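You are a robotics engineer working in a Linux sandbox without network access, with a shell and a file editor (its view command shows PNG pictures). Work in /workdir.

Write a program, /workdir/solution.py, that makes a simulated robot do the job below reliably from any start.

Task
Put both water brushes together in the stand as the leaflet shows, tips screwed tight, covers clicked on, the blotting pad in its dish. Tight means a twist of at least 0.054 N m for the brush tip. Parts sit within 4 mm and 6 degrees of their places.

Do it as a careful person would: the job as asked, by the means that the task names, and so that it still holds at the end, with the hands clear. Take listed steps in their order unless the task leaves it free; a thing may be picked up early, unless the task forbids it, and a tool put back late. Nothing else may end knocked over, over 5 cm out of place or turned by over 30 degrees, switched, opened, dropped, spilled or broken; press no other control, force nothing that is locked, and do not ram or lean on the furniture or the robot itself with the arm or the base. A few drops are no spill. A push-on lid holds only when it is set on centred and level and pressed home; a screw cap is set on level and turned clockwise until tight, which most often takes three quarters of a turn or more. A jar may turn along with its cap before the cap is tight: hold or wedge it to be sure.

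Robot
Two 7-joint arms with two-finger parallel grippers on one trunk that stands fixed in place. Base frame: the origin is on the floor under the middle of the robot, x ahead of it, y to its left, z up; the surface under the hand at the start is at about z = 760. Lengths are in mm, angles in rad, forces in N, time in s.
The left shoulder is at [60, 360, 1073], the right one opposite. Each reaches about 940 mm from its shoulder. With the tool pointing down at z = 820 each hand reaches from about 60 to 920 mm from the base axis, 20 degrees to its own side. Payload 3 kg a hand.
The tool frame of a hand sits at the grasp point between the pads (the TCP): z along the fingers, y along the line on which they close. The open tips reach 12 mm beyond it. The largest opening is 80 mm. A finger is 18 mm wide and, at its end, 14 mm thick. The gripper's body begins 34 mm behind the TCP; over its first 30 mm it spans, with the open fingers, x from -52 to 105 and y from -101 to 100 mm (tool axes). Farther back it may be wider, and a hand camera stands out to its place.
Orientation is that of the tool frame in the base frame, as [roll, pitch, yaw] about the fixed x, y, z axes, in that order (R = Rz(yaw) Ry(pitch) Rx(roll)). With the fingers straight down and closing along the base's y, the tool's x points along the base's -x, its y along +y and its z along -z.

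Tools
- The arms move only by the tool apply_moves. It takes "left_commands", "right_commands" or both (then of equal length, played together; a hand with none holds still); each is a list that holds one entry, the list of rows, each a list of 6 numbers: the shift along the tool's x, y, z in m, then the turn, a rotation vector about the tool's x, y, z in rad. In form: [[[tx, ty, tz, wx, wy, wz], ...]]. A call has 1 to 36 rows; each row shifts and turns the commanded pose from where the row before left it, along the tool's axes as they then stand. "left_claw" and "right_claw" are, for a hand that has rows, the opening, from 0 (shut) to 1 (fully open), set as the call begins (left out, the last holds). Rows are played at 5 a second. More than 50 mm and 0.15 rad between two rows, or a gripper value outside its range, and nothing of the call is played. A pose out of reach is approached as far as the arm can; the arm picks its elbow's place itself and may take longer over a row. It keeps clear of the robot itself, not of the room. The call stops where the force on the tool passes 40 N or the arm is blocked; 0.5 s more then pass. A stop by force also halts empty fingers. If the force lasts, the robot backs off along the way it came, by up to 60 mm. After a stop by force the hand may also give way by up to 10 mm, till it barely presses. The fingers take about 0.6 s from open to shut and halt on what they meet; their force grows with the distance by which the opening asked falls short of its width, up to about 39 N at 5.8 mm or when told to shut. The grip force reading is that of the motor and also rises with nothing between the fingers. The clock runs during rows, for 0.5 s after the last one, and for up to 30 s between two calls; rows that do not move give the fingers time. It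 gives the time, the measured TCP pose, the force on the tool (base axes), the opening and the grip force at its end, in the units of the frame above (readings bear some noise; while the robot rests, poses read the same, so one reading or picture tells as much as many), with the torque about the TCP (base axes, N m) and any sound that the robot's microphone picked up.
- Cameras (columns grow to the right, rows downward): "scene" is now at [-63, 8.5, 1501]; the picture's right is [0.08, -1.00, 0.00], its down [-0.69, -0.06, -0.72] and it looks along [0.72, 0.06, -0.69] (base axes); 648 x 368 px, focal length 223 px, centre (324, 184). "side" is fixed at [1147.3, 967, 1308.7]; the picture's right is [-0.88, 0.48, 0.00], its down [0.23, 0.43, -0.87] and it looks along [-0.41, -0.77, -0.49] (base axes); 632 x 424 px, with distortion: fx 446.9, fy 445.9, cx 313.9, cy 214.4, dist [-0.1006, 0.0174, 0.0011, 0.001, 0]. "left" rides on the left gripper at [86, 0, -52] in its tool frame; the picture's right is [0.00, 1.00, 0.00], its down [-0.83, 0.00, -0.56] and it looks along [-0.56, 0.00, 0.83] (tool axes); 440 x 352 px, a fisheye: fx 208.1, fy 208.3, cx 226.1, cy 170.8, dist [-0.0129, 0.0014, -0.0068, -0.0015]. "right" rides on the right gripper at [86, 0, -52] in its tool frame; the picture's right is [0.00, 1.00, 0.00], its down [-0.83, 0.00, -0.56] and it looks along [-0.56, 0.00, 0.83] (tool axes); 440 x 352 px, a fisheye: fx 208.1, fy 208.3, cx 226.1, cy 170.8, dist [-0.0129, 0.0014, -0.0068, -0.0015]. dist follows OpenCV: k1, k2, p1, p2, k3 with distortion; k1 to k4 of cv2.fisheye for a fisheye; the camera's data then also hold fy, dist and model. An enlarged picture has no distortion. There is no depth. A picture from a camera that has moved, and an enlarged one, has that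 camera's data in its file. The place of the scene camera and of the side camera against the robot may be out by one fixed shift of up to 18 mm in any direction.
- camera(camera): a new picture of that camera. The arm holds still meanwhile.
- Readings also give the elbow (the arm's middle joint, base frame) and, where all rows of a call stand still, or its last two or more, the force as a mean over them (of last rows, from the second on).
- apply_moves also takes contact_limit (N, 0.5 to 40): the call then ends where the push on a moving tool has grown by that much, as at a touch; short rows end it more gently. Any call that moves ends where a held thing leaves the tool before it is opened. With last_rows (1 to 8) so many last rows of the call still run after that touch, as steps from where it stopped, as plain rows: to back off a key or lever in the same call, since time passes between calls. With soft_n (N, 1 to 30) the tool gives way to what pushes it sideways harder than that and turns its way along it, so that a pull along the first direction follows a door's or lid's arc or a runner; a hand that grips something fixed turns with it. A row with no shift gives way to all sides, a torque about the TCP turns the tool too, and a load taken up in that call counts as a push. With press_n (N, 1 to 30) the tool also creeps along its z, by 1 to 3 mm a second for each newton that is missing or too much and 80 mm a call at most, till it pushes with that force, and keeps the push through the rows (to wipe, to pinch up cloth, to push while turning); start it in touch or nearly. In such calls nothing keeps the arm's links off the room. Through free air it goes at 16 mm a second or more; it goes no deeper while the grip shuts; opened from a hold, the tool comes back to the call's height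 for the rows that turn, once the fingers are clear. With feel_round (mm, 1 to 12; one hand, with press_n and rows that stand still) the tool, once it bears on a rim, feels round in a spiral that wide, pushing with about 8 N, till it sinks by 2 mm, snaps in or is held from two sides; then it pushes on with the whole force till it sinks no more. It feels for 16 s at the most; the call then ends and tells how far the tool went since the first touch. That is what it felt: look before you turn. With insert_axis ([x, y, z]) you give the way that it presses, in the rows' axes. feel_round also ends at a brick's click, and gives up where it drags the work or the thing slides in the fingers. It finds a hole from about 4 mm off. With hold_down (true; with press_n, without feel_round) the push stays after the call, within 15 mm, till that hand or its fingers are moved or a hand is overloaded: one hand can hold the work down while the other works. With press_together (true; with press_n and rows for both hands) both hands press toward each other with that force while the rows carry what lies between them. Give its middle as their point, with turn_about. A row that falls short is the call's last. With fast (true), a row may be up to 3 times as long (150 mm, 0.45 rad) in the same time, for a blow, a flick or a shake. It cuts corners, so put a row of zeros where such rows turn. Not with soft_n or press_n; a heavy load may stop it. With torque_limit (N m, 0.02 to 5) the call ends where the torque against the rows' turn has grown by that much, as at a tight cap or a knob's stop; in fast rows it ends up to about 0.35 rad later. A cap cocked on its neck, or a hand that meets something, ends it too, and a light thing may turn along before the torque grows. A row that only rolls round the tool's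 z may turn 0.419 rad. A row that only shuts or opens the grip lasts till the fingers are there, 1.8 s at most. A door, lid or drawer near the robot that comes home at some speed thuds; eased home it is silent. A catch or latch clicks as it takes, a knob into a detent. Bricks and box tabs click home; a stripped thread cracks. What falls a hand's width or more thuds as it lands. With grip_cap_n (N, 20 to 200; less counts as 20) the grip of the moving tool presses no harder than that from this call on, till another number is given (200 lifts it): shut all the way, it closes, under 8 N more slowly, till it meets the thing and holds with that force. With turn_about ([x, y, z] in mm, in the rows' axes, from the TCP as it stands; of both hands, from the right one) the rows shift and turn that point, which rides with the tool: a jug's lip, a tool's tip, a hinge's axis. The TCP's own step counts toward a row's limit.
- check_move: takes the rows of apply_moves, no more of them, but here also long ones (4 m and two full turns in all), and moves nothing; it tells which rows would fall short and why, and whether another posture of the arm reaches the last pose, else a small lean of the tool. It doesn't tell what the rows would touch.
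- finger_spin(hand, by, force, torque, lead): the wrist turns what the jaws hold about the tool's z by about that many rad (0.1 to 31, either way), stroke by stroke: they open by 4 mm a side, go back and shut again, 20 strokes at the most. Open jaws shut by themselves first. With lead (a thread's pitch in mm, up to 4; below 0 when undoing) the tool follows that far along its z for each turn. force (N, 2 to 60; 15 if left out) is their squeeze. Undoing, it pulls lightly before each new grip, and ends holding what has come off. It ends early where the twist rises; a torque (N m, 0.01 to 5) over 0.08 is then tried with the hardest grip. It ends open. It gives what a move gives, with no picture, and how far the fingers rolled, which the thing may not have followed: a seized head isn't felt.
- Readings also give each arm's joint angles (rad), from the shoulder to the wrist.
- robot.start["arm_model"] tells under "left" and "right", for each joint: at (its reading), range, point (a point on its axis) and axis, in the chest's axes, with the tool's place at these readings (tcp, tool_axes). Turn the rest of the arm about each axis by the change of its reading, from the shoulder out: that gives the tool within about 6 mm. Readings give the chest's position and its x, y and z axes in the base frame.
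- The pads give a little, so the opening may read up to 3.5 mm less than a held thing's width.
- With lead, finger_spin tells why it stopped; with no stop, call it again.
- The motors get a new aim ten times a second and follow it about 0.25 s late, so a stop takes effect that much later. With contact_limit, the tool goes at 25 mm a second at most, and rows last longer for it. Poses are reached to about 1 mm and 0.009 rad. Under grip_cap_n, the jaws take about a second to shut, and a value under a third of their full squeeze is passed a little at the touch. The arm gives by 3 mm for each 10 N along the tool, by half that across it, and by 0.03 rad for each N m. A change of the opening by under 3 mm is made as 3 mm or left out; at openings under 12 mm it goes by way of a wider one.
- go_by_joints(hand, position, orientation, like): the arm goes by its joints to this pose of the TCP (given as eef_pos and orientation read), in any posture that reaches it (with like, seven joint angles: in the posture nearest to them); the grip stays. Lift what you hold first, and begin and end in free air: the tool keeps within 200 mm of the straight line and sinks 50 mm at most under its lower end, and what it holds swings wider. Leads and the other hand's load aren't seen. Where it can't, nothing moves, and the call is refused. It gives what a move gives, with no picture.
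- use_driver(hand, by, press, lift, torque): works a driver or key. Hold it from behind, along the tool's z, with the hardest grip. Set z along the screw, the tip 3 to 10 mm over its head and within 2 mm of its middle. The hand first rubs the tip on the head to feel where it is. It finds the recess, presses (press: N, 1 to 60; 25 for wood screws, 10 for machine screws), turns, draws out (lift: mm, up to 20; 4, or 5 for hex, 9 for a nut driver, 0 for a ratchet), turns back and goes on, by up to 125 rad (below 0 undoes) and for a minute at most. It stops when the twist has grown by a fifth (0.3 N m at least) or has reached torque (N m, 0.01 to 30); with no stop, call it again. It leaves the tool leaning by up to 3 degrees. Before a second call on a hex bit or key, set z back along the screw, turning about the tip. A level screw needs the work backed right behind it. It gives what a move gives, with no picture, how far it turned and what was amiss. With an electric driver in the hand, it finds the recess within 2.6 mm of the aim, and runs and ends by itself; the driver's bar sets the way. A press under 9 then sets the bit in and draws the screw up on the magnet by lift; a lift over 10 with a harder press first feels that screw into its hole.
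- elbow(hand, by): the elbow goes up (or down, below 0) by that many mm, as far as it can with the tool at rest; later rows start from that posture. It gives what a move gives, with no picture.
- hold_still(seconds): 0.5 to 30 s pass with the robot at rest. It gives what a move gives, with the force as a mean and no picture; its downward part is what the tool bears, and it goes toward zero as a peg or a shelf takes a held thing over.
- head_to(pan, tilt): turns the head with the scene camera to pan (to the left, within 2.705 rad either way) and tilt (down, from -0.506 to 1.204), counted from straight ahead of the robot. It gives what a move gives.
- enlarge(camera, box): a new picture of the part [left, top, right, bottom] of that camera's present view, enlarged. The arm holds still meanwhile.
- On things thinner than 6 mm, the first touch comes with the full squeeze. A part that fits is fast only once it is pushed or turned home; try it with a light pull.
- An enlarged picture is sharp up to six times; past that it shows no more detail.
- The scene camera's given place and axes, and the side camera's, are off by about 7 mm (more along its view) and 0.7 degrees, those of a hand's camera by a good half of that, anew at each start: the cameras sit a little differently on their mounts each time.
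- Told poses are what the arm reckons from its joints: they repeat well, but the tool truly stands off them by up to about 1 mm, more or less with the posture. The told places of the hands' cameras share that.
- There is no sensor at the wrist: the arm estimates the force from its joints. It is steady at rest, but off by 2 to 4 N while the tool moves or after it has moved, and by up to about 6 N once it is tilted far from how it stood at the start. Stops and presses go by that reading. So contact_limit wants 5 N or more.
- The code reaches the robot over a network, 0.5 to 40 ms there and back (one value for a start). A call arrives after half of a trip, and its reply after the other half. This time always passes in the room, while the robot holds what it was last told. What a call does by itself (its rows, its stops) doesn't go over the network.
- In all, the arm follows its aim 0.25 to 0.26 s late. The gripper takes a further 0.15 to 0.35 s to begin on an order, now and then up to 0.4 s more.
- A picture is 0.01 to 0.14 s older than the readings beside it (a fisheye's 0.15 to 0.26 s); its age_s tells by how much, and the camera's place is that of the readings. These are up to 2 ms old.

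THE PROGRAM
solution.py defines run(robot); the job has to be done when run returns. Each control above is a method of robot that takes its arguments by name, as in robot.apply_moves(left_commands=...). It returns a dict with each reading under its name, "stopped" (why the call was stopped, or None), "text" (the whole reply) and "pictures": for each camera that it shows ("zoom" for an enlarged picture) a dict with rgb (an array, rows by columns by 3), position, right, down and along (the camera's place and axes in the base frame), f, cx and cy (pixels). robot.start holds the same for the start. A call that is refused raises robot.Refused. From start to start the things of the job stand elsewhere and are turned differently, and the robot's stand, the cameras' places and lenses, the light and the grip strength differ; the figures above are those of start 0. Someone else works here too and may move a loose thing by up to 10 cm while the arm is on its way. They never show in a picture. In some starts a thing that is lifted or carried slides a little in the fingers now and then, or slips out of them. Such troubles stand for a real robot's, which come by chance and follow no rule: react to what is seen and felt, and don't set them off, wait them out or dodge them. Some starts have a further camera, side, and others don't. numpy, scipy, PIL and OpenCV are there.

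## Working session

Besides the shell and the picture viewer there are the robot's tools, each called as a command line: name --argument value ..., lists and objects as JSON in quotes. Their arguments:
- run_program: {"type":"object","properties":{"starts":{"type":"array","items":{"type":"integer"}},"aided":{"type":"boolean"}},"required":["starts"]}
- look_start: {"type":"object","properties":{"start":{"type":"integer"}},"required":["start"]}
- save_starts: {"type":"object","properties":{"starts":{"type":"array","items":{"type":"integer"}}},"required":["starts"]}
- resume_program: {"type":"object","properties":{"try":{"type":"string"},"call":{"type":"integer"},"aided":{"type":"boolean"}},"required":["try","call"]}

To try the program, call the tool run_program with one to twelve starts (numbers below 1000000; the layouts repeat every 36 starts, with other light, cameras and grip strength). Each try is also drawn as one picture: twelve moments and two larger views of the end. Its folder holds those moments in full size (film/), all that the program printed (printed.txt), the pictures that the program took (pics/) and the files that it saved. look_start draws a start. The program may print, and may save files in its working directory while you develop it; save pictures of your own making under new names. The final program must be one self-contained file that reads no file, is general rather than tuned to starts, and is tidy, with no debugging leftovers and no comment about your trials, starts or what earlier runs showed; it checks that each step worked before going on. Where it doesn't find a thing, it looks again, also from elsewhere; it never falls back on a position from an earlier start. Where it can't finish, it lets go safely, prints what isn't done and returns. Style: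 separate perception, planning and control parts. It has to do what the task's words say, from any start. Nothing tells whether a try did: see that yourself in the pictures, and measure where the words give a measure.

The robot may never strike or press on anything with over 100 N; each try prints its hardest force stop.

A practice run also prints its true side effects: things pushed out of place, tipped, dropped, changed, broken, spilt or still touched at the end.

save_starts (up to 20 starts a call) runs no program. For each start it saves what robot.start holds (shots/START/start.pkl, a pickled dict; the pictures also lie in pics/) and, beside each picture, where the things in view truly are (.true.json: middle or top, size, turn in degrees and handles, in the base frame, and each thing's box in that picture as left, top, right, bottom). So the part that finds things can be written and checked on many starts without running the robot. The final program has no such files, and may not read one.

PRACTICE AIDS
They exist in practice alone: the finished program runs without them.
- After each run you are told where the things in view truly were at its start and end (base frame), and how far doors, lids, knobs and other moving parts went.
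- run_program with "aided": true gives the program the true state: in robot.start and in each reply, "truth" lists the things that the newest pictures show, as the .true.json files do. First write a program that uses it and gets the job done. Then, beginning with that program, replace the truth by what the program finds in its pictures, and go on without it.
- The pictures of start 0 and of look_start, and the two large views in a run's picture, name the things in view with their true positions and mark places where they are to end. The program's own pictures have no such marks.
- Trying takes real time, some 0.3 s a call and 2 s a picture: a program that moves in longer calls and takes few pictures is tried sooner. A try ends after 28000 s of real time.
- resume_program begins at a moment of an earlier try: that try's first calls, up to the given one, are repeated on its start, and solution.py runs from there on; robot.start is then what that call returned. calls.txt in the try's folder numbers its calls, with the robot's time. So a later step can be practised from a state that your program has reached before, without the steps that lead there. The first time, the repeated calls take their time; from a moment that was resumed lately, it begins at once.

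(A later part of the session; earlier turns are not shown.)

```bash
cd /workdir && cat dev/src/b_models.py && cat dev/debug.py && cat dev/stress.py
```

```text
# ======================================================================================
# Models of the things and of the hand
# ======================================================================================

TABLE_HEIGHT = 760.0

# The stand's frame lies on its top, midway between the holes; y runs from BROAD to FINE.
STAND_TO_TABLE = 40.0
STAND_TO_BOARD = 34.0
TABLE_EDGE = -180.0
SEAT_DEPTH = 26.0
HOLES = {'blue': 25.0, 'orange': -25.0}
HOLE_HALF = (7.1, 9.2)
DISH, DISH_RIM = -78.3, -16.0

# Heights over a barrel's foot at which the other parts have their own foot.
TIP_SET_ON, TIP_HOME, COVER_HOME = 90.5, 86.0, 103.0
THREAD_PITCH = 1.5
THREAD_TURNS = (TIP_SET_ON - TIP_HOME) / THREAD_PITCH


@dataclass
class Shape:
    """A part as a stack of convex pieces along its z axis, with its foot at the origin."""
    name: str
    pieces: list
    bounds: list
    length: float
    round: bool = False

    @property
    def middle(self):
        return Z * self.length / 2

    @property
    def hub(self):
        """The middle of the coloured pieces."""
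        heights = np.concatenate([vertices[:, 2] for vertices, material in self.pieces if material == 'colour'])
        return Z * (heights.min() + heights.max()) / 2

    def boxes(self, frame):
        return [Box.spanning(frame, (-x, -y, low), (x, y, high), rounding)
                for x, y, low, high, rounding in self.bounds]

    def vertices(self):
        return np.vstack([vertices for vertices, _ in self.pieces])

    def skin(self):
        """Points spread evenly over the surface."""
        return np.vstack([section(x, y, height, 2 if self.round else 12, 8) for x, y, low, high, _ in self.bounds
                          for height in np.linspace(low, high, 2 + int((high - low) / 10))])


def section(half_x, half_y, height, squareness=2.0, count=32):
    angles = np.linspace(0, 2 * math.pi, count, endpoint=False)
    ring = np.column_stack([np.cos(angles), np.sin(angles)])
    ring = np.sign(ring) * np.abs(ring) ** (2 / squareness) * (half_x, half_y)
    return np.column_stack([ring, np.full(count, height)])


def turned_piece(material, *profile):
    """A round piece from pairs of height and radius."""
    return np.vstack([section(radius, radius, height) for height, radius in profile]), material


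def barrel_body(foot):
    insets = ((foot, 1.0 if foot == 0 else 0), (foot + 1.5, 0), (83.0, 0), (86.0, 1.0))
    return np.vstack([section(6.55 - inset, 8.55 - inset, height, 3.4) for height, inset in insets]), 'colour'


def pad_body():
    directions = unit([d for d in itertools.product((-1, 0, 1), repeat=3) if any(d)])
    core = corners((-18, -18, 2), (18, 18, 20))
    return np.array([corner + 2 * d for corner in core for d in directions
                     if (d * (corner - 11 * Z) >= 0).all()]), 'colour'


def tip_shape(bristle_radius):
    pieces = [turned_piece('colour', (0, 7.4), (0.8, 8.05), (17.2, 8.0), (17.9, 7.1)),
              turned_piece('colour', (17.9, 5.45), (27.5, 5.45), (31, 3.9)),
              turned_piece('black', (31, 3.85), (43, 0.35 + 0.85 * bristle_radius)),
              turned_piece('white', (43, 0.9 * bristle_radius), (47, bristle_radius), (57, 0.2))]
    return Shape('tip', pieces, [(8, 8, 0, 18.5, 4), (5.4, 5.4, 14, 31, 4), (3.7, 3.7, 28, 57, 3)], 57.0, True)


NECK = turned_piece('grey', (86, 4.85), (93.5, 4.85), (95, 3.8))
PAD = Shape('pad', [pad_body()], [(20, 20, 0, 22, 2)], 22.0)
BARREL = Shape('barrel', [barrel_body(0), NECK], [(6.5, 8.5, 0, 86, 3), (4.8, 4.8, 82, 95, 3)], 95.0)
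TIPS = {'blue': tip_shape(1.92), 'orange': tip_shape(2.9)}
COVER = Shape('cover', [turned_piece('colour', (0, 7.55), (45, 7.6), (47.2, 6.8), (48, 5.5))],
              [(7.5, 7.5, 0, 48, 4)], 48.0, True)


def standing_shape(colour, with_tip):
    """What shows of a barrel in its hole, with or without its tip."""
    body = barrel_body(SEAT_DEPTH - 1)
    if not with_tip:
        return Shape('barrel', [body, NECK], BARREL.bounds, BARREL.length)
    tip = [(vertices + Z * TIP_HOME, material) for vertices, material in TIPS[colour].pieces]
    return Shape('brush', [body, *tip], BARREL.bounds, TIP_HOME + TIPS[colour].length)


@dataclass(eq=False)
class Part:
    """A part of the job. Its pose is sure once it has been looked at closely."""
    shape: Shape
    colour: str
    frame: np.ndarray = None
    sure: bool = False
    seated: bool = False
    fastened: bool = False
    screwed_turns: float = 0.0

    @property
    def kind(self):
        return self.shape.name

    @property
    def name(self):
        return f'{self.colour} {self.kind}'

    @property
    def hub(self):
        return transform(self.frame, self.shape.hub)

    def extent(self, margin):
        """The corners of a box round the part."""
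        vertices = self.shape.vertices()
        return transform(self.frame, corners(vertices.min(axis=0) - margin, vertices.max(axis=0) + margin))


def seat_of(part, stand):
    """The pose in which a part is let go in the stand."""
    if part.kind == 'pad':
        return stand @ pose((0, DISH, -SEAT_DEPTH))
    height = {'barrel': 0.0, 'tip': TIP_SET_ON, 'cover': COVER_HOME}[part.kind]
    return stand @ pose((0, HOLES[part.colour], height - SEAT_DEPTH))


def place_of(part, stand):
    """The pose of a seated part; a tip sinks as it is screwed tight."""
    sunk = TIP_SET_ON - TIP_HOME if part.kind == 'tip' and part.fastened else 0.0
    return shifted(seat_of(part, stand), -Z * sunk)


def symmetries(shape):
    """The moves that leave a shape as it was."""
    count = {'pad': 4, 'barrel': 2}.get(shape.name, 30)
    moves = [pose(rotation=turn(Z * 2 * math.pi * k / count)) for k in range(count)]
    if shape is PAD:
        moves += [nudged(frame, [0, 0, 0, math.pi, 0, 0], shape.middle) for frame in moves]
    return moves


def stand_boxes(stand):
    return [Box.spanning(stand, (-36, -50, -STAND_TO_BOARD), (36, 53, 0)),
            Box.spanning(stand, (-36, -110, -STAND_TO_BOARD), (36, -50, DISH_RIM))]


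def labels(stand):
    """The coloured labels before the holes, as parts that are not to be mistaken for others."""
    shape = Shape('label', [(corners((-3, -10, 0), (3, 10, 0.2)), 'colour')], [], 0.2)
    return [Part(shape, colour, stand @ pose((-15.8, middle, 0))) for colour, middle in HOLES.items()]


def stand_outline():
    """Points on the stand's edges, and the way from white to dark at each."""
    def rectangle(low, high, height, outward, sides=range(4)):
        loop = [(low[0], low[1]), (high[0], low[1]), (high[0], high[1]), (low[0], high[1])]
        for side in sides:
            start, end = (np.array([*loop[k % 4], height]) for k in (side, side + 1))
            for share in np.linspace(0.15, 0.85, 10):
                yield start + share * (end - start), outward * np.cross(unit(end - start), Z)

    edges = [*rectangle((-36, -50), (36, 53), 0, 1), *rectangle((-36, -110), (36, -58), DISH_RIM, 1, (0, 1, 3))]
    for y in HOLES.values():
        edges += rectangle((-HOLE_HALF[0], y - HOLE_HALF[1]), (HOLE_HALF[0], y + HOLE_HALF[1]), 0, -1)
        edges += rectangle((-18.75, y - 10), (-12.8, y + 10), 0, -1)
    return tuple(np.array(column) for column in zip(*edges))


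def bench_boxes(board):
    """The table, the mat with its clutter, and the board with its cradles and pegs.

    The board's frame is that of the stand where it is first seen.
    """
    table, top = -STAND_TO_TABLE, -STAND_TO_BOARD
    spans = [((TABLE_EDGE - 15, -1200, table - 50), (700, 900, table)),
             ((-120, -245, table), (60, 195, top)),
             ((91, -288, table), (450, 228, table + 5)),
             ((125, -700, table), (700, 700, table + 30)),
             ((300, -1200, table), (700, 900, table + 250))]
    for side in (-1, 1):
        for along in (116.5, 174.5):
            y = side * along - 25
            spans.append(((-6, y - 5.5, top), (26, y + 5.5, top + 14.5)))
        for along in (124, 180):
            y = side * along - 25
            spans.append(((-80, y - 5, top), (-70, y + 5, top + 14)))
    spare_barrel = Box(board @ pose((134, 26, table + 12), turn(Z * 40 * DEG)), np.array([48.5, 7.5, 7.5]), 4)
    return [spare_barrel, *(Box.spanning(board, low, high) for low, high in spans)]


# The leaflet leans back over a flat foot; its frame lies at the foot's near right corner.
LEAFLET_WIDTH, LEAFLET_DEPTH, LEAFLET_SLANT = 420.0, 193.0, 306.0
LEAFLET_SHEET = pose(rotation=turn(Y * 30 * DEG))


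def leaflet_boxes(corner):
    """The sheet, the space between its struts, and the foot."""
    sheet = corner @ LEAFLET_SHEET
    return [Box.spanning(sheet, (-6, -4, 0), (7, LEAFLET_WIDTH, LEAFLET_SLANT + 4), overhangs=True),
            Box.spanning(sheet, (0, 78, 0), (170, LEAFLET_WIDTH, 240), overhangs=True),
            Box.spanning(corner, (0, 0, 0), (LEAFLET_DEPTH, LEAFLET_WIDTH, 2))]


def leaflet_outline():
    """Points on the edges at the leaflet's right end, and the ways along those edges."""
    top = transform(LEAFLET_SHEET, Z * LEAFLET_SLANT)
    edges = [(Z, Z + X * LEAFLET_DEPTH), (Z + X * LEAFLET_DEPTH, Z + X * LEAFLET_DEPTH + Y * 70), (X, X + top),
             (np.zeros(3), Y * 200)]
    return (np.vstack([np.linspace(start, end, 32)[1:-1] for start, end in edges]),
            np.repeat([unit(end - start) for start, end in edges], 30, axis=0))


def brush_boxes(stand):
    """The room that the finished brushes take, with a margin."""
    return [Box.spanning(stand, (-12, y - 13, 0), (12, y + 13, 129)) for y in HOLES.values()]


FULL_OPENING = 80.0
FINGER_REACH = 12.0
FINGER_POINTS = np.vstack([box_surface((-9, 0, -8), (9, 14, FINGER_REACH), 4.7),
                           box_surface((-9, 0, FINGER_REACH - 2.5), (9, 14, FINGER_REACH), 2.6),
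                           [(x, y + spread, z) for z, spread in ((-9, 0), (-15, 3), (-22, 8), (-29, 14), (-34, 17))
                            for x in (-11.5, 0, 11.5) for y in (3, 15)]])


def finger_points(opening):
    """Points on both fingers, in the tool frame."""
    finger = FINGER_POINTS + Y * opening / 2
    return np.vstack([finger, finger * (1, -1, 1)])


HAND_POINTS = np.vstack([box_surface((-24, -101, -44), (24, 101, -34), 13),
                         box_surface((-32, -104, -100), (32, 104, -44), 22),
                         box_surface((-52, -18, -76), (-28, 18, -37), 14),
                         box_surface((70, -18, -76), (106, 18, -41), 12),
                         box_surface((32, -8, -80), (70, 8, -56), 14)])
HAND_CORNERS = np.array([(0, 0, FINGER_REACH), (0, -104, -40), (0, 104, -40), (106, 0, -45)])


def hand_boxes(tool, opening):
    """What the hand hides from its own camera."""
    boxes = [Box.spanning(tool, (-30, -101, -100), (26, 101, -37))]
    for side in (-1, 1):
        finger = tool @ pose(Y * side * opening / 2, turn(Z * math.pi * (side < 0)))
        link = finger @ pose((0, 9, -6), turn(X * 33 * DEG))
        boxes += [Box.spanning(finger, (-9.5, 0.3, -10), (9.5, 14.5, FINGER_REACH + 0.5)),
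                  Box.spanning(link, (-12, -9, -40), (12, 7, 0))]
    return boxes


# ---- development hooks ----
import pickle,time,traceback
np.set_printoptions(precision=2,suppress=True,linewidth=200)
LOG=[]; NOW={'n':0,'truth':None,'t':0,'pic':0}
TRACE=[]; _print=print
def say(*a): TRACE.append(' '.join(map(str,(f"[{NOW['n']} {NOW['t']:.0f}s]",*a))))
def print(*a):
    say(*a)
    if not str(a[0]).startswith('Setback'): _print(*a)
_call=Link.call
def call(self,name,**a):
    NOW['n']+=1
    if NOW['n']>2000 and 'finish' not in [f.name for f in traceback.extract_stack()]: raise RuntimeError('budget')
    try: r=_call(self,name,**a)
    except Trouble as t: say('REFUSED',str(t)[-40:],np.array(a.get('position',0)),np.array(a.get('like',0)),self.readings[a['hand']+'_joint angles'] if 'hand' in a else ''); raise
    NOW['t']=r.get('time',NOW['t'])
    if r.get('truth'): NOW['truth']=r['truth']
    if r.get('stopped') and 'changed by as mu' not in r['stopped']: say('STOP',name,r['stopped'][:150])
    for l in r['text'].splitlines():
        if l.startswith('heard'): say(l)
    return r
Link.call=call
_vi=View.__init__
def vi(self,picture,*a,**k):
    _vi(self,picture,*a,**k); self.n=NOW['n']
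View.__init__=vi
def pack(v): return dict(n=v.n,rgb=np.clip(v.rgb,0,255).astype(np.uint8),frame=v.frame.copy(),focal=v.focal,centre=v.centre,screens=[(b.frame,b.half) for b in v.screens])
VIEWS={}
def keep(views):
    for v in views: VIEWS[v.n]=pack(v)
    return [v.n for v in views]
def true_near(name,p):
    T=[t for t in NOW['truth'] or [] if name in t['name'] and t['name'].startswith(('brush','blot')) and 'centre' in t]
    if not T: return ''
    t=min(T,key=lambda t:np.linalg.norm(np.array(t['centre'])-p)); return f"true {np.array(t['centre'])-p} yaw {t.get('yaw')} tilt {t.get('tilt')}"
def bx(boxes): return [(b.frame,b.half) for b in boxes]
_fp=fit_part
def fit_part(views,part,guess,spread,others=(),boxes=(),pivot=None):
    f=_fp(views,part,guess,spread,others,boxes,pivot); m=transform(f.frame,part.shape.middle); who=traceback.extract_stack()[-2].name
    LOG.append(dict(what='fit',who=who,frames=[v.frame.copy() for v in views],views=keep(views),kind=part.kind,pieces=part.shape.pieces,colour=part.colour,guess=guess,spread=spread,pivot=pivot,boxes=bx(boxes),others=[(o.kind,o.colour,o.frame) for o in others],frame=f.frame,support=f.support,cover=f.cover,truth=NOW['truth']))
    d=inverse(guess)@f.frame; pv=part.shape.middle if pivot is None else pivot
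    say(' fit',who,part.name,m,f'hd {heading_of(f.frame[:3,2])/DEG:.0f} tilt {math.acos(np.clip(f.frame[2,2],-1,1))/DEG:.1f} sup {f.support:.2f} cov {f.cover:.2f} d',transform(d,pv)-pv,turn_vector(d[:3,:3])/DEG,f'open {open_at_foot(views,f.frame,boxes):.2f}' if part.kind=='cover' and who in('measure_lying','last_look') else '',true_near(part.kind,m) if part.kind!='brush' else '')
    return f
_fs=fit_stand
def fit_stand(views,guess,boxes=(),**k):
    f=_fs(views,guess,boxes,**k)
    LOG.append(dict(what='stand',views=keep(views),guess=guess,boxes=bx(boxes),frame=f.frame,correction=f.correction,support=f.support))
    say(' stand',f.frame[:3,3],f'{heading_of(f.frame[:3,0])/DEG:.2f} sup {f.support:.2f}'); return f
_sp=spot_parts
def spot_parts(view,parts,*a):
    r=_sp(view,parts,*a); LOG.append(dict(what='spot',views=keep([view]),found=[(p.kind,p.colour,f) for p,f in r.items()],wanted=[(p.kind,p.colour) for p in parts],args=a[:3],truth=NOW['truth']))
    say(' spot missing',[p.name for p in parts if p not in r]); return r
def wrap(cls,name,show=lambda s,a,r:''):
    f=getattr(cls,name)
    def g(self,*a,**k):
        t=time.process_time(); r=f(self,*a,**k)
        say(name,*[x.name if isinstance(x,Part) else x.side for x in a if isinstance(x,(Part,Arm))],show(self,a,r),f'cpu {time.process_time()-t:.1f}' if time.process_time()-t>4 else ''); return r
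    setattr(cls,name,g)
def gr(s,a,r):
    if r is None: return 'none'
    g=r.grasp; o=g.offset; return f'{r.arm.side} bite {g.bite:.1f} off {inverse(o)[:3,3]} toolz {inverse(o)[:3,2]} open {g.opening:.0f} cost {g.cost:.1f}/{r.cost:.1f} way {r.way[-2:][0]}'
wrap(Bench,'calibrate',lambda s,a,r:f'{a[0].correction[:3,3]} {turn_vector(a[0].correction[:3,:3])/DEG} {a[0].balance}')
wrap(Bench,'measure_leaflet',lambda s,a,r:f'{transform(s.leaflet,(96.5,210,132.5))} {heading_of(s.leaflet[:3,0])/DEG:.1f}')
_take=Job.take
def take(s,p,R): say('TAKE',p.name,traceback.extract_stack()[-2].name,gr(s,0,R)); _take(s,p,R)
Job.take=take
wrap(Job,'choose_shove',lambda s,a,r:r and gr(s,0,r)+f' push {r.push}'); wrap(Job,'shove',lambda s,a,r:f'{a[0].hub}')
wrap(Job,'close_on',lambda s,a,r:f'w {a[0].opening} F {a[0].reading("gripper_force")} dz {a[0].tool[2,3]-a[3][2,3]:.1f}')
wrap(Job,'lower',lambda s,a,r:f'{r} left {s.hold.arm.tool[:3,3]-a[0][:3,3]} F {s.hold.arm.reading("wrist_force")} q {s.hold.arm.joints}')
wrap(Bench,'post_watcher',lambda s,a,r:r and f'{r.side} {r.tool[:3,3]} q {r.joints}'); wrap(Bench,'misplaced',lambda s,a,r:f'{[p.name for p in r]}'); wrap(Job,'lay_down'); wrap(Job,'let_go'); wrap(Bench,'search')
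wrap(Job,'reach_over',lambda s,a,r:f'{r[0].side} q {r[0].joints}')
wrap(Arm,'spin',lambda s,a,r:f'{r} {s.tool[:3,3]} F {s.reading("wrist_force")} q7 {s.joints[6]}')
wrap(Arm,'press',lambda s,a,r:f'{a[0]} {r} {s.tool[:3,3]} F {s.reading("wrist_force")}')
def yaws(s):
    if NOW['truth'] is None: return ''
    s.link.call('camera',camera=s.side); return [(t['centre'],t.get('yaw')) for t in NOW['truth'] if t['name'] in('brush barrel','brush stand')]
wrap(Arm,'spin',lambda s,a,r:yaws(s) if r[1] else '')
wrap(Job,'screw',lambda s,a,r:yaws(min(s.arms,key=lambda m:m.tool[2,3])))
_run=run
def run(robot):
    try: _run(robot)
    except Exception: traceback.print_exc(); print(traceback.format_exc())
    finally: print('setbacks',sum('Setback' in l for l in TRACE),'cpu',round(time.process_time())); open('trace.txt','w').write('\n'.join(TRACE)+'\n'); pickle.dump((LOG,VIEWS),open('log.pkl','wb'))

KEYS={0: [472, 244, 1083], 14: [562, 353, 1076], 22: [504, 156, 1075], 16: [408, 46, 1076], 32: [656, 219, 1073]}
MODE={}
_run2=run
def run(robot):
    for s,k in KEYS.items():
        if np.abs(np.array(robot.start['left_eef_pos'])-k).max()<1.5: MODE['s']=s; print('stress',s)
    _run2(robot)
def fool(j,step):
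    say('FOOL',step); j.follow_stand(nudged(j.stand,np.array(step,float)),0)
_fetch=Job.fetch
def fetch(s,p):
    _fetch(s,p); m=MODE.get('s')
    if p.name not in MODE:
        MODE[p.name]=1
        if m==0 and p.name=='orange barrel': fool(s,(30,-25,0,0,0,0.1))
        if m==14 and p.name=='orange tip': fool(s,(20,25,0,0,0,-0.1))
        if m==22 and p.name=='magenta pad': fool(s,(-25,40,0,0,0,0.15))
        if m==22 and p.name=='orange cover': fool(s,(8,-8,0,0,0,0.05))
_fit=Job.screw
def screw(s,p):
    if MODE.get('s')==0 and 'screw' not in MODE: MODE['screw']=1; fool(s,(25,20,0,0,0,0.05))
    _fit(s,p)
Job.screw=screw; Job.fetch=fetch
_press=Arm.press
def press(s,f):
    if MODE.get('s') in(16,14) and 'seat' in [x.name for x in traceback.extract_stack()[-4:]]: return False
    return _press(s,f)
Arm.press=press
_seat=Job.post_watcher
def pw(s,*a):
    n=s.hold.part.name
    if MODE.get('s')==32 and 'drop'+n not in MODE and n in('magenta pad','blue barrel','blue tip','orange cover'):
        MODE['drop'+n]=1; say('DROP',n); s.hold.arm.grip(45 if n!='magenta pad' else 70); s.hold.arm.grip(0)
    return _seat(s,*a)
Job.post_watcher=pw
```

```bash
cd /workdir && cat dev/src/c_perception.py
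```

```text
# ======================================================================================
# Perception
# ======================================================================================

def camera_pose(picture):
    rotation = np.column_stack([picture['right'], picture['down'], picture['along']])
    return pose(picture['position'], Rotation.from_matrix(rotation).as_matrix())


class View:
    """An undistorted picture with the place of its camera."""

    def __init__(self, picture, correction=np.eye(4), balance=None, screens=()):
        self.rgb = picture['rgb'].astype(np.float32) * (1.0 if balance is None else balance)
        self.frame = camera_pose(picture) @ correction
        self.focal, self.centre = picture['f'], np.array([picture['cx'], picture['cy']]) - 0.5
        self.size = np.array(self.rgb.shape[1::-1])
        self.screens = list(screens)

    @property
    def eye(self):
        return self.frame[:3, 3]

    def project(self, points, frame=None):
        frame = self.frame if frame is None else frame
        local = (points - frame[:3, 3]) @ frame[:3, :3]
        return self.centre + self.focal * local[..., :2] / np.maximum(local[..., 2:], 1.0)

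    def rays(self, pixels):
        local = np.concatenate([(pixels - self.centre) / self.focal, np.ones_like(pixels[..., :1])], axis=-1)
        return unit(local @ self.frame[:3, :3].T)

    def shows(self, points, boxes=()):
        """Which points lie in the picture and behind neither the hand nor one of the boxes."""
        pixels = self.project(points)
        shown = ((pixels > 2) & (pixels < self.size - 3)).all(axis=-1)
        for box in [*self.screens, *boxes]:
            shown &= ~box.hides(self.eye, points)
        return shown

    def sample(self, image, points):
        """The values of an image of this view at points in space; zero outside it."""
        pixels = self.project(points).astype(np.float32)
        if pixels.ndim == 2:
            return cv2.remap(image, pixels[None], None, cv2.INTER_LINEAR)[0]
        return cv2.remap(image, pixels, None, cv2.INTER_LINEAR)


def plane_grid(frame, low, high, step):
    """Points on a frame's xy plane; rows run along x."""
    x, y = np.meshgrid(*(np.arange(a, b + step / 2, step) for a, b in zip(low, high)), indexing='ij')
    return transform(frame, np.stack([x, y, np.zeros_like(x)], axis=-1))


def stand_pattern(step):
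    """The stand's top from above: white, with dark holes and a coloured label before each."""
    points = plane_grid(np.eye(4), (-32, -46), (32, 48), step)
    x, y = points[..., 0], points[..., 1]
    pattern = np.full(points.shape, 200, np.float32)
    for colour, middle in HOLES.items():
        pattern[(np.abs(x) < HOLE_HALF[0]) & (np.abs(y - middle) < HOLE_HALF[1])] = 90
        label = (np.abs(x + 15.8) < 3) & (np.abs(y - middle) < 10)
        pattern[label] = (45, 95, 180) if colour == 'blue' else (205, 120, 45)
    return cv2.GaussianBlur(pattern, (0, 0), 1.2 / step)


def spot_stand(view, around, reach):
    """The best match for the stand's top within reach of a pose: its score and pose."""
    step = 2.0 if reach > 100 else 1.0
    pattern = stand_pattern(step)
    best = (-1.0, around)
    for angle in np.arange(-30, 31, 3) * DEG:
        frame = around @ pose(rotation=turn(Z * angle))
        grid = plane_grid(frame, (-reach - 32, -reach - 46), (reach + 32, reach + 48), step)
        scores = cv2.matchTemplate(view.sample(view.rgb, grid), pattern, cv2.TM_CCOEFF_NORMED)
        row, column = np.unravel_index(np.nan_to_num(scores).argmax(), scores.shape)
        if scores[row, column] > best[0]:
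            best = (float(scores[row, column]), frame @ pose((row * step - reach, column * step - reach, 0)))
    return best


def find_edges(image, pixels, normals, reach, falling):
    """Looks along the normals for edges; gives their places and which were found.

    With falling, the image is a single channel that has to fall along the normal.
    """
    spacing = 0.25
    offsets = np.arange(-reach - 1, reach + 1.01, spacing)
    lines = pixels[:, None] + normals[:, None] * offsets[None, :, None]
    channels = [map_coordinates(channel, [lines[..., 1], lines[..., 0]], order=3, mode='nearest', prefilter=False)
                for channel in cv2.split(image)]
    slopes = np.gradient(channels, spacing, axis=2)
    strength = -slopes[0] if falling else np.sqrt((slopes ** 2).mean(axis=0))
    peaks = np.zeros_like(strength)
    inner = strength[:, 1:-1]
    peaks[:, 1:-1] = inner * ((inner >= strength[:, :-2]) & (inner > strength[:, 2:]))
    best = (peaks * np.exp(-0.5 * (offsets / (0.8 * reach)) ** 2)).argmax(axis=1).clip(1, len(offsets) - 2)
    before, peak, after = (strength[np.arange(len(best)), best + k] for k in (-1, 0, 1))
    fraction = np.clip(0.5 * (before - after) / np.minimum(before - 2 * peak + after, -1e-6), -1, 1)
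    found = peaks[np.arange(len(best)), best] > 2.5
    return pixels + normals * (offsets[best] + spacing * fraction)[:, None], found


@dataclass
class Fit:
    """A fitted pose, with the share of its outline that lies on edges and of its area that has the right colour."""
    frame: np.ndarray
    support: float
    correction: np.ndarray = None
    cover: float = 0.0

    @property
    def credible(self):
        return min(self.cover, self.support) > 0.3 and self.cover + self.support > 1.0


def fit_edges(views, outline, guess, spread, reaches, pivot=np.zeros(3), mount_spread=np.zeros(6), falling=False):
    """Moves a thing, and maybe the camera on its mount, until its outline lies on edges in the views.

    outline(view, frame) gives points in the thing's frame and their normals in the picture.
    The spreads say how far each of the six freedoms may be off; zero fixes it.
    """
    spreads = np.concatenate([spread, mount_spread])
    free = spreads > 0

    def unpack(values):
        steps = np.zeros(12)
        steps[free] = values * spreads[free]
        return nudged(guess, steps[:6], pivot), nudged(np.eye(4), steps[6:])

    def misses(values, matches):
        frame, correction = unpack(values)
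        return np.concatenate([((view.project(transform(frame, points), view.frame @ correction) - edges)
                                * normals).sum(axis=1) for view, points, normals, edges in matches])

    images = [view.rgb.min(axis=2) if falling else view.rgb for view in views]
    values, support = np.zeros(free.sum()), 0.0
    for reach in reaches:
        frame, correction = unpack(values)
        matches, total = [], 0
        for view, image in zip(views, images):
            points, normals = outline(view, frame)
            if len(points):
                pixels = view.project(transform(frame, points), view.frame @ correction)
                edges, found = find_edges(image, pixels, normals, reach, falling)
                matches.append((view, points[found], normals[found], edges[found]))
                total += len(points)
        if sum(len(match[1]) for match in matches) < 12:
            return Fit(guess, 0.0, np.eye(4))
        scale = max(0.5, reach / 5)

        def residuals(trial):
            relative = misses(trial, matches) / scale
            return np.concatenate([0.5 * np.sign(relative) * np.sqrt(np.log1p(relative ** 2)), trial])

        values = least_squares(residuals, values, max_nfev=25).x
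        support = (np.abs(misses(values, matches)) < 1.3).sum() / total
    frame, correction = unpack(values)
    return Fit(frame, support, correction)


def fit_stand(views, guess, boxes=(), spread=(3, 3, 1, 0, 0, 0.03), reaches=(8, 5, 3, 2), **options):
    points, outward = stand_outline()

    def outline(view, frame):
        marks = transform(frame, points)
        pixels = view.project(marks)
        along = unit(view.project(transform(frame, points + np.cross(outward, Z))) - pixels)
        normals = along[:, ::-1] * (1, -1)
        normals *= np.sign(((view.project(transform(frame, points + outward)) - pixels) * normals).sum(axis=1))[:, None]
        shown = view.shows(marks + Z * 0.5, [*boxes, stand_boxes(frame)[0]])
        return points[shown], normals[shown]

    return fit_edges(views, outline, guess, np.array(spread, float), reaches, falling=True, **options)


def fit_mount(views, guess):
    """Finds the stand, and how a hand's camera truly sits, from views of it from several sides."""
    spotted = [spot_stand(view, guess, 40) for view in views]
    views = [view for view, (score, _) in zip(views, spotted) if score > 0.6]
    frames = [frame for score, frame in spotted if score > 0.6]
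    if len(views) < 3:
        return Fit(guess, 0.0)
    inside = plane_grid(np.eye(4), (-20, -35), (20, 35), 10).reshape(-1, 3)
    heading = np.median([heading_of(frame[:3, 0]) for frame in frames])
    guess = pose(np.mean([frame[:3, 3] for frame in frames], axis=0), turn(Z * heading))
    mount_spread = np.array([5, 5, 5, 0.01, 0.01, 0.01])

    def misses(values):
        frame, correction = nudged(guess, [*values[:2], 0, 0, 0, 0]), nudged(np.eye(4), values[2:] * mount_spread)
        return np.concatenate([*((view.project(transform(frame, inside), view.frame @ correction)
                                  - view.project(transform(seen, inside))).ravel() / 20
                                 for view, seen in zip(views, frames)), values[2:]])

    values = least_squares(misses, np.zeros(8)).x
    rough = nudged(np.eye(4), values[2:] * mount_spread)
    for view in views:
        view.frame = view.frame @ rough
    fit = fit_stand(views, nudged(guess, [*values[:2], 0, 0, 0, 0]), spread=(5, 5, 0.15, 0, 0, 0.05),
                    reaches=(10, 7, 5, 3, 2), mount_spread=mount_spread)
    for view in views:
        view.frame = view.frame @ fit.correction
    return Fit(fit.frame, fit.support, rough @ fit.correction)


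def white_balance(views, stand):
    """The gains that make the stand's top grey."""
    patch = plane_grid(stand, (12, -42), (30, 45), 3).reshape(-1, 3)
    whites = [np.median(view.sample(view.rgb, patch[view.shows(patch)]), axis=0)
              for view in views if view.shows(patch).any()]
    white = np.median([colour / colour.mean() for colour in whites], axis=0)
    return (1 / white).astype(np.float32)


def colour_evidence(view, colour):
    """From 1 where a pixel surely has the colour to -1 where it surely has not."""
    smooth = cv2.GaussianBlur(view.rgb, (0, 0), 0.8)
    red, green, blue = cv2.split(np.log(smooth + 4))
    reddish, yellowish = red - green, green - blue
    tests = {'orange': [(reddish - 0.25 * yellowish - 0.165) / 0.03, (yellowish - 0.35 * reddish) / 0.05],
             'blue': [(-reddish - 0.2) / 0.06, (-yellowish - 0.17) / 0.05],
             'magenta': [(reddish - 0.4) / 0.1, (0.05 - yellowish) / 0.06]}[colour]
    return np.clip(np.minimum.reduce([*tests, (smooth.max(axis=2) - 18) / 8]), -1, 1)


def paper_evidence(view):
    """1 on white paper, -1 on wood, 0 elsewhere."""
    hue, saturation, value = cv2.split(cv2.cvtColor(cv2.GaussianBlur(view.rgb, (0, 0), 1), cv2.COLOR_RGB2HSV))
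    paper = (saturation < 0.14) & (value > 0.5 * np.percentile(value, 90))
    wood = (saturation > 0.24) & (hue > 15) & (hue < 55)
    return paper.astype(np.float32) - wood


def fill_hull(canvas, pixels, value=1):
    hull = cv2.convexHull(np.round(pixels * 16).astype(np.int32))
    cv2.fillConvexPoly(canvas, hull, value, cv2.LINE_8, 4)


def nearest_last(shape, eye):
    """The pieces of a shape in the order in which they cover each other, for an eye in its frame."""
    def depth(piece):
        heights = piece[0][:, 2]
        return abs(np.clip(eye[2], heights.min(), heights.max()) - eye[2])

    return sorted(shape.pieces, key=depth, reverse=True)


def lying(shape, middle, heading):
    """The pose of a part that lies on a level surface, its middle over a point of that surface."""
    if shape is PAD:
        return pose(middle, turn(Z * heading))
    droop, height = {'barrel': (0, 6.5), 'tip': (10 * DEG, 5.7), 'cover': (0, 7.5)}[shape.name]
    rotation = axes(level(heading) * math.cos(droop) - Z * math.sin(droop), Z)
    return pose(middle + Z * height, rotation) @ pose(-shape.middle)


def evidence_without(view, colour, others, ceiling):
    """Colour evidence that is at most the ceiling where other parts of that colour are."""
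    evidence = colour_evidence(view, colour)
    taken = np.zeros(evidence.shape, np.uint8)
    for other in others:
        if other.colour == colour and (transform(inverse(view.frame), other.extent(0))[:, 2] > 5).all():
            for vertices, _ in other.shape.pieces:
                grown = vertices + 1.2 * unit(vertices - vertices.mean(axis=0))
                fill_hull(taken, view.project(transform(other.frame, grown)))
    evidence[taken > 0] = np.minimum(evidence[taken > 0], ceiling)
    return evidence


def spotting_template(shape, heading, ray, reach):
    """Weights that reward colour on a lying part and punish it beside the part, in steps of 1 mm."""
    frame = lying(shape, np.zeros(3), heading)
    inside = np.zeros((2 * reach + 1, 2 * reach + 1), np.uint8)
    for vertices, material in nearest_last(shape, transform(inverse(frame), -ray)):
        points = transform(frame, vertices)
        shadow = points[:, :2] - points[:, 2:] * ray[:2] / ray[2]
        fill_hull(inside, shadow[:, ::-1] + reach, int(material == 'colour'))
    inside = cv2.erode(inside, np.ones((2, 2), np.uint8))
    ring = cv2.dilate(inside, np.ones((9, 9), np.uint8)) - cv2.dilate(inside, np.ones((3, 3), np.uint8))
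    return (inside / inside.sum() - 0.8 * ring / ring.sum()).astype(np.float32) / 1.8


def spot_part(view, part, surface, low, high, others, boxes):
    """Places on a surface where the part may lie, best first, each with a score of up to 1."""
    shape = part.shape
    grid = plane_grid(surface, low, high, 1.0)
    evidence = view.sample(evidence_without(view, part.colour, others, -0.5) + 1, grid) - 1
    coloured = evidence > -0.5
    evidence[coloured] = np.where(view.shows(grid[coloured] + Z, boxes), evidence[coloured], -0.5)
    count, _, blobs, _ = cv2.connectedComponentsWithStats(
        cv2.morphologyEx((evidence > 0).astype(np.uint8), cv2.MORPH_CLOSE, np.ones((5, 5), np.uint8)))
    reach = int(0.5 * shape.length) + 36
    evidence = cv2.copyMakeBorder(evidence, *[reach + 20] * 4, cv2.BORDER_CONSTANT, value=-1)
    found = []
    for left, top, width, height, area in blobs[1:count]:
        if not 120 < area < 7000:
            continue
        window = evidence[top:top + height + 2 * reach + 40, left:left + width + 2 * reach + 40]
        ray = (grid[top + height // 2, left + width // 2] - view.eye) @ surface[:3, :3]
        trials = []
        for heading in np.arange(0, 90 if shape is PAD else 360, 7.5) * DEG:
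            scores = cv2.matchTemplate(window, spotting_template(shape, heading, ray, reach), cv2.TM_CCORR)
            row, column = np.unravel_index(scores.argmax(), scores.shape)
            middle = np.array([low[0] + top + row - 20, low[1] + left + column - 20, 0.0])
            trials.append((float(scores[row, column]), surface @ lying(shape, middle, heading)))
        found.append(max(trials, key=lambda entry: entry[0]))
    return sorted(found, key=lambda entry: -entry[0])


def spot_parts(view, parts, surface, low, high, known, boxes):
    """Where several parts lie, as far as the view shows them; the clearest are settled first."""
    found, known = {}, list(known)
    for colour in {part.colour: None for part in parts}:
        wanted = [part for part in parts if part.colour == colour]
        while wanted:
            best = [(*spot, part) for part in wanted
                    for spot in spot_part(view, part, surface, low, high, known, boxes)[:1]]
            score, frame, part = max(best, key=lambda entry: entry[0] + entry[2].shape.length / 600, default=(0, 0, 0))
            if score < 0.5:
                break
            found[part] = frame
            known.append(Part(part.shape, colour, frame))
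            wanted.remove(part)
    return found


def best_step(score, spread, rounds=7, tries=120):
    """The step within about the spread that scores best, by ever narrower random trials."""
    random = np.random.default_rng(0)
    best, width = np.zeros(len(spread)), np.array(spread, float)
    middle = best
    for _ in range(rounds):
        steps = np.vstack([best, middle + width * random.standard_normal((tries, len(spread)))])
        order = np.argsort([-score(step) for step in steps])
        elite = steps[order[:tries // 8]]
        best, middle, width = elite[0], elite[:tries // 16].mean(axis=0), 0.75 * elite.std(axis=0) + 0.3 * width
    return best


class Silhouette:
    """Scores poses of a shape by how well its coloured pieces cover the evidence of a view."""

    def __init__(self, view, shape, evidence, guess, slack, boxes=()):
        self.view = view
        vertices = shape.vertices()
        pixels = view.project(transform(guess, corners(vertices.min(axis=0) - slack, vertices.max(axis=0) + slack)))
        self.low = np.clip(pixels.min(axis=0), 0, view.size - 8).astype(int)
        high = np.clip(pixels.max(axis=0), self.low + 8, view.size).astype(int)
        crop = evidence[self.low[1]:high[1], self.low[0]:high[0]]
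        self.scale = min(1.0, 150 / max(crop.shape))
        self.evidence = cv2.resize(crop, None, fx=self.scale, fy=self.scale, interpolation=cv2.INTER_AREA)
        rows, columns = np.indices(self.evidence.shape)
        rays = view.rays((np.stack([columns, rows], axis=-1) + 0.5) / self.scale - 0.5 + self.low)
        nearest = np.linalg.norm(transform(guess, vertices) - view.eye, axis=1).min()
        self.evidence[~view.shows(view.eye + rays * nearest, boxes)] = 0
        self.coloured = np.maximum(self.evidence, 0)
        self.pieces = nearest_last(shape, transform(inverse(guess), view.eye))
        self.area = max(1, np.count_nonzero(self.draw(guess) == 1))

    def draw(self, frame):
        """1 on the coloured pieces and 2 on the others."""
        canvas = np.zeros(self.evidence.shape, np.uint8)
        eye = inverse(frame) @ self.view.frame
        for vertices, material in self.pieces:
            pixels = (self.view.project(vertices, eye) + 0.5 - self.low) * self.scale - 0.5
            fill_hull(canvas, pixels, 1 if material == 'colour' else 2)
        return canvas

    def score(self, frame):
        canvas = self.draw(frame)
        return (self.evidence[canvas == 1].sum() - self.coloured[canvas == 2].sum()) / self.area

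    def cover(self, frame):
        """The share of the coloured pieces, as far as they are in sight, that shows the colour."""
        inside = self.evidence[self.draw(frame) == 1]
        return np.count_nonzero(inside > 0) / max(np.count_nonzero(inside), 0.25 * self.area)


def shape_outline(shape, boxes):
    """An outline function for fit_edges: where a shape's pieces stand out from what is behind them."""
    def outline(view, frame):
        pieces = nearest_last(shape, transform(inverse(frame), view.eye))
        pixels = [view.project(transform(frame, vertices)) for vertices, _ in pieces]
        loops = [cv2.convexHull(points.astype(np.float32), returnPoints=False)[:, 0] for points in pixels]
        all_points, all_normals = [], []
        for k, ((vertices, material), loop) in enumerate(zip(pieces, loops)):
            following = np.roll(loop, -1)
            sides = pixels[k][following] - pixels[k][loop]
            lengths = np.linalg.norm(sides, axis=1) + 1e-9
            ends = np.cumsum(lengths)
            marks = np.arange(2, ends[-1], max(4, ends[-1] / 150))
            side = np.searchsorted(ends, marks)
            share = (1 - (ends[side] - marks) / lengths[side])[:, None]
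            points = (1 - share) * vertices[loop[side]] + share * vertices[following[side]]
            normals = sides[side][:, ::-1] * (1, -1) / lengths[side, None]
            beside = view.project(transform(frame, points)) + 1.5 * normals
            keep = view.shows(transform(frame, points), boxes)
            for j, (_, other_material) in enumerate(pieces):
                if j > k or (j < k and other_material == material):
                    hull = pixels[j][loops[j]].astype(np.float32)
                    keep &= np.array([cv2.pointPolygonTest(hull, tuple(p), False) < 0 for p in beside.tolist()], bool)
            all_points.append(points[keep])
            all_normals.append(normals[keep])
        return np.vstack(all_points), np.vstack(all_normals)

    return outline


class Contour:
    """Scores poses of a shape by how well its outline runs along edges in a view."""

    def __init__(self, view, shape, frame, boxes, blur):
        self.view = view
        self.points, normals = shape_outline(shape, boxes)(view, frame)
        self.sectors = np.round(np.arctan2(normals[:, 1], normals[:, 0]) / math.pi * 8).astype(int) % 8
        smooth = cv2.GaussianBlur(np.sqrt(np.maximum(view.rgb, 0)), (0, 0), 1.0)
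        across, down = (cv2.Sobel(smooth, -1, k, 1 - k, scale=1 / 8) for k in (1, 0))
        self.nearness = []
        for angle in np.arange(8) * math.pi / 8:
            along = np.linalg.norm(across * math.cos(angle) + down * math.sin(angle), axis=2)
            aside = np.linalg.norm(down * math.cos(angle) - across * math.sin(angle), axis=2)
            strength = np.clip((along - 1.5 * aside - 0.1) / 0.5, 0, 1)
            self.nearness.append(cv2.GaussianBlur(strength, (0, 0), blur) * max(1, blur / 1.5))
        self.nearness = np.minimum(self.nearness, 1)

    def score(self, frame):
        if not len(self.points):
            return 0.0
        pixels = np.round(self.view.project(transform(frame, self.points)))
        columns, rows = np.clip(pixels, 0, self.view.size - 1).astype(int).T
        return self.nearness[self.sectors, rows, columns].mean()


def fit_part(views, part, guess, spread, others=(), boxes=(), pivot=None):
    """The pose of a part near a guess, first roughly by its colour and outline and then exactly by its edges."""
    shape, spread = part.shape, np.array(spread, float)
    pivot = shape.middle if pivot is None else pivot
    slack = 2.5 * spread[:3].max() + 4
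    scale = np.mean([view.focal / np.linalg.norm(view.eye - transform(guess, pivot)) for view in views])
    silhouettes = [Silhouette(view, shape, evidence_without(view, part.colour, others, 0), guess, slack, boxes)
                   for view in views]
    contours = [Contour(view, shape, guess, boxes, max(1.5, 0.45 * scale)) for view in views]

    def score(step):
        frame = nudged(guess, step, pivot)
        unlikely = ((step / np.maximum(spread, 1e-9)) ** 2).sum()
        matches = [silhouette.score(frame) + 1.5 * contour.score(frame)
                   for silhouette, contour in zip(silhouettes, contours)]
        return np.mean(matches) - 0.003 * unlikely

    rough = nudged(guess, best_step(score, spread), pivot)
    reaches = [max(2.0, mm * scale) for mm in (1.2, 0.8, 0.5, 0.3)]
    fit = fit_edges(views, shape_outline(shape, boxes), rough, spread, reaches, pivot)
    fit.cover = np.mean([silhouette.cover(fit.frame) for silhouette in silhouettes])
    return fit


def hollowness(view, end):
    """Above zero if the end of a tube is open: an evenly lit ring whose inside looks different."""
    image = np.log(view.rgb + 10)
    end = pose(end[:3, 3], axes(end[:3, 2], view.eye - end[:3, 3]))
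    shifts = np.column_stack(combinations((0,), np.linspace(-0.5, 0.5, 5), np.linspace(-1.8, 0.75, 18)))

    def rings(*radii):
        points = np.vstack([section(radius, radius, 0, count=24) for radius in radii])
        return view.sample(image, transform(end, points + shifts[:, None]))

    rim, inside = rings(6.3, 6.7), rings(2.5, 3.7, 4.7)
    usual = np.median(rim, axis=1, keepdims=True)
    contrast = np.median(np.abs((inside - usual).mean(axis=2)), axis=1)
    unevenness = np.percentile(np.abs(rim - usual).mean(axis=2), 75, axis=1) + 0.02
    return float(np.clip(math.log((contrast / unevenness).max() / 1.17 + 1e-6), -0.8, 0.8))


def end_for_end(frame, shape):
    return nudged(frame, [0, 0, 0, 0, math.pi, 0], shape.middle)


def open_at_foot(views, frame, boxes):
    """The evidence that a cover's open end is at the foot of its pose, and not at the top."""
    evidence = 0.0
    for view, (sign, ending) in itertools.product(views, ((1, frame), (-1, end_for_end(frame, COVER)))):
        facing = -ending[:3, 2] @ unit(view.eye - ending[:3, 3])
        if facing > 0.15 and view.shows(transform(ending, section(7, 7, 0)), boxes).mean() > 0.55:
            evidence += sign * hollowness(view, ending @ pose(rotation=turn(X * math.pi)))
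    return evidence


def crossing(eyes, points):
    """The point nearest to the rays from some eyes through some points; near the points if that is vague."""
    normal, target = 0.002 * np.eye(3), 0.002 * np.mean(points, axis=0)
    for eye, point in zip(eyes, points):
        across = np.eye(3) - np.outer(unit(point - eye), unit(point - eye))
        normal, target = normal + across, target + across @ eye
    return np.linalg.solve(normal, target)


def measure_lying(views, part, others, boxes):
    """The pose of a loose part from close views, or None if it is not in them."""
    shape = part.shape
    surface = pose(part.hub - Z * transform(lying(shape, np.zeros(3), 0), shape.hub)[2])
    spots = [(view, *spot) for view in views
             for spot in spot_part(view, part, surface, (-75, -75), (75, 75), others, boxes)[:1] if spot[0] > 0.4]
    if not spots:
        return None
    hub = crossing([view.eye for view, _, _ in spots], [transform(frame, shape.hub) for _, _, frame in spots])
    heading = heading_of(max(spots, key=lambda spot: spot[1])[2][:3, 0 if shape is PAD else 2])
    spread = (2.5, 2.5, 2.5, 0.12, 0.12, 0.08 if shape is PAD else 0)
    trials = []
    for flip, roll in itertools.product((0,) if shape is PAD else (0, 180), (0, 90) if shape is BARREL else (0,)):
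        guess = lying(shape, np.zeros(3), heading + flip * DEG) @ pose(rotation=turn(Z * roll * DEG))
        fit = fit_part(views, part, shifted(guess, hub - transform(guess, shape.hub)), spread, others, boxes, shape.hub)
        score = fit.support + fit.cover - roll / 2000
        if shape is COVER:
            unmoved = part.sure and np.linalg.norm(part.hub - hub) < 5
            score += open_at_foot(views, fit.frame, boxes) / 3 + 0.2 * unmoved * fit.frame[:3, 2] @ part.frame[:3, 2]
        trials.append((score, fit))
    fit = max(trials, key=lambda trial: trial[0])[1]
    return fit.frame if fit.credible and fit.cover + fit.support > 1.2 else None


def spot_leaflet(view, board):
    """Roughly where the leaflet stands, to the left of the board."""
    sheet = transform(LEAFLET_SHEET, corners((0, 0, 0), (0, LEAFLET_WIDTH, LEAFLET_SLANT)))
    foot = corners((0, 0, 0), (LEAFLET_DEPTH, LEAFLET_WIDTH, 0))
    shape = Shape('leaflet', [(sheet, 'colour'), (foot, 'colour')], [], LEAFLET_SLANT)
    guess = board @ pose((-135, 260, -STAND_TO_TABLE))
    silhouette = Silhouette(view, shape, paper_evidence(view), guess, 80)
    step = best_step(lambda trial: silhouette.score(nudged(guess, trial)), (25, 30, 0, 0, 0, 0.07), rounds=9)
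    return nudged(guess, step)


def fit_leaflet(views, guess):
    points, directions = leaflet_outline()

    def outline(view, frame):
        marks = transform(frame, points)
        along = unit(view.project(transform(frame, points + directions)) - view.project(marks))
        shown = view.shows(marks)
        return points[shown], along[shown, ::-1] * (1, -1)

    return fit_edges(views, outline, guess, np.array([8, 8, 0, 0, 0, 0.04]), (20, 14, 10, 7, 5, 3, 2), X * 60)
```

```bash
cd /workdir && ls; ls -d tries/* runs/* 2>/dev/null | tail -15
```

```text
dev
pics
runs
shots
solution.py
start0
summ.py
runs/035_start76
runs/036_start48
runs/037_start48
runs/038_start43
runs/039_start43
runs/040_start0
runs/040_start14
runs/040_start16
runs/040_start22
runs/040_start32
runs/040_start37
runs/040_start39
runs/040_start48
runs/040_start49
runs/040_start57
```

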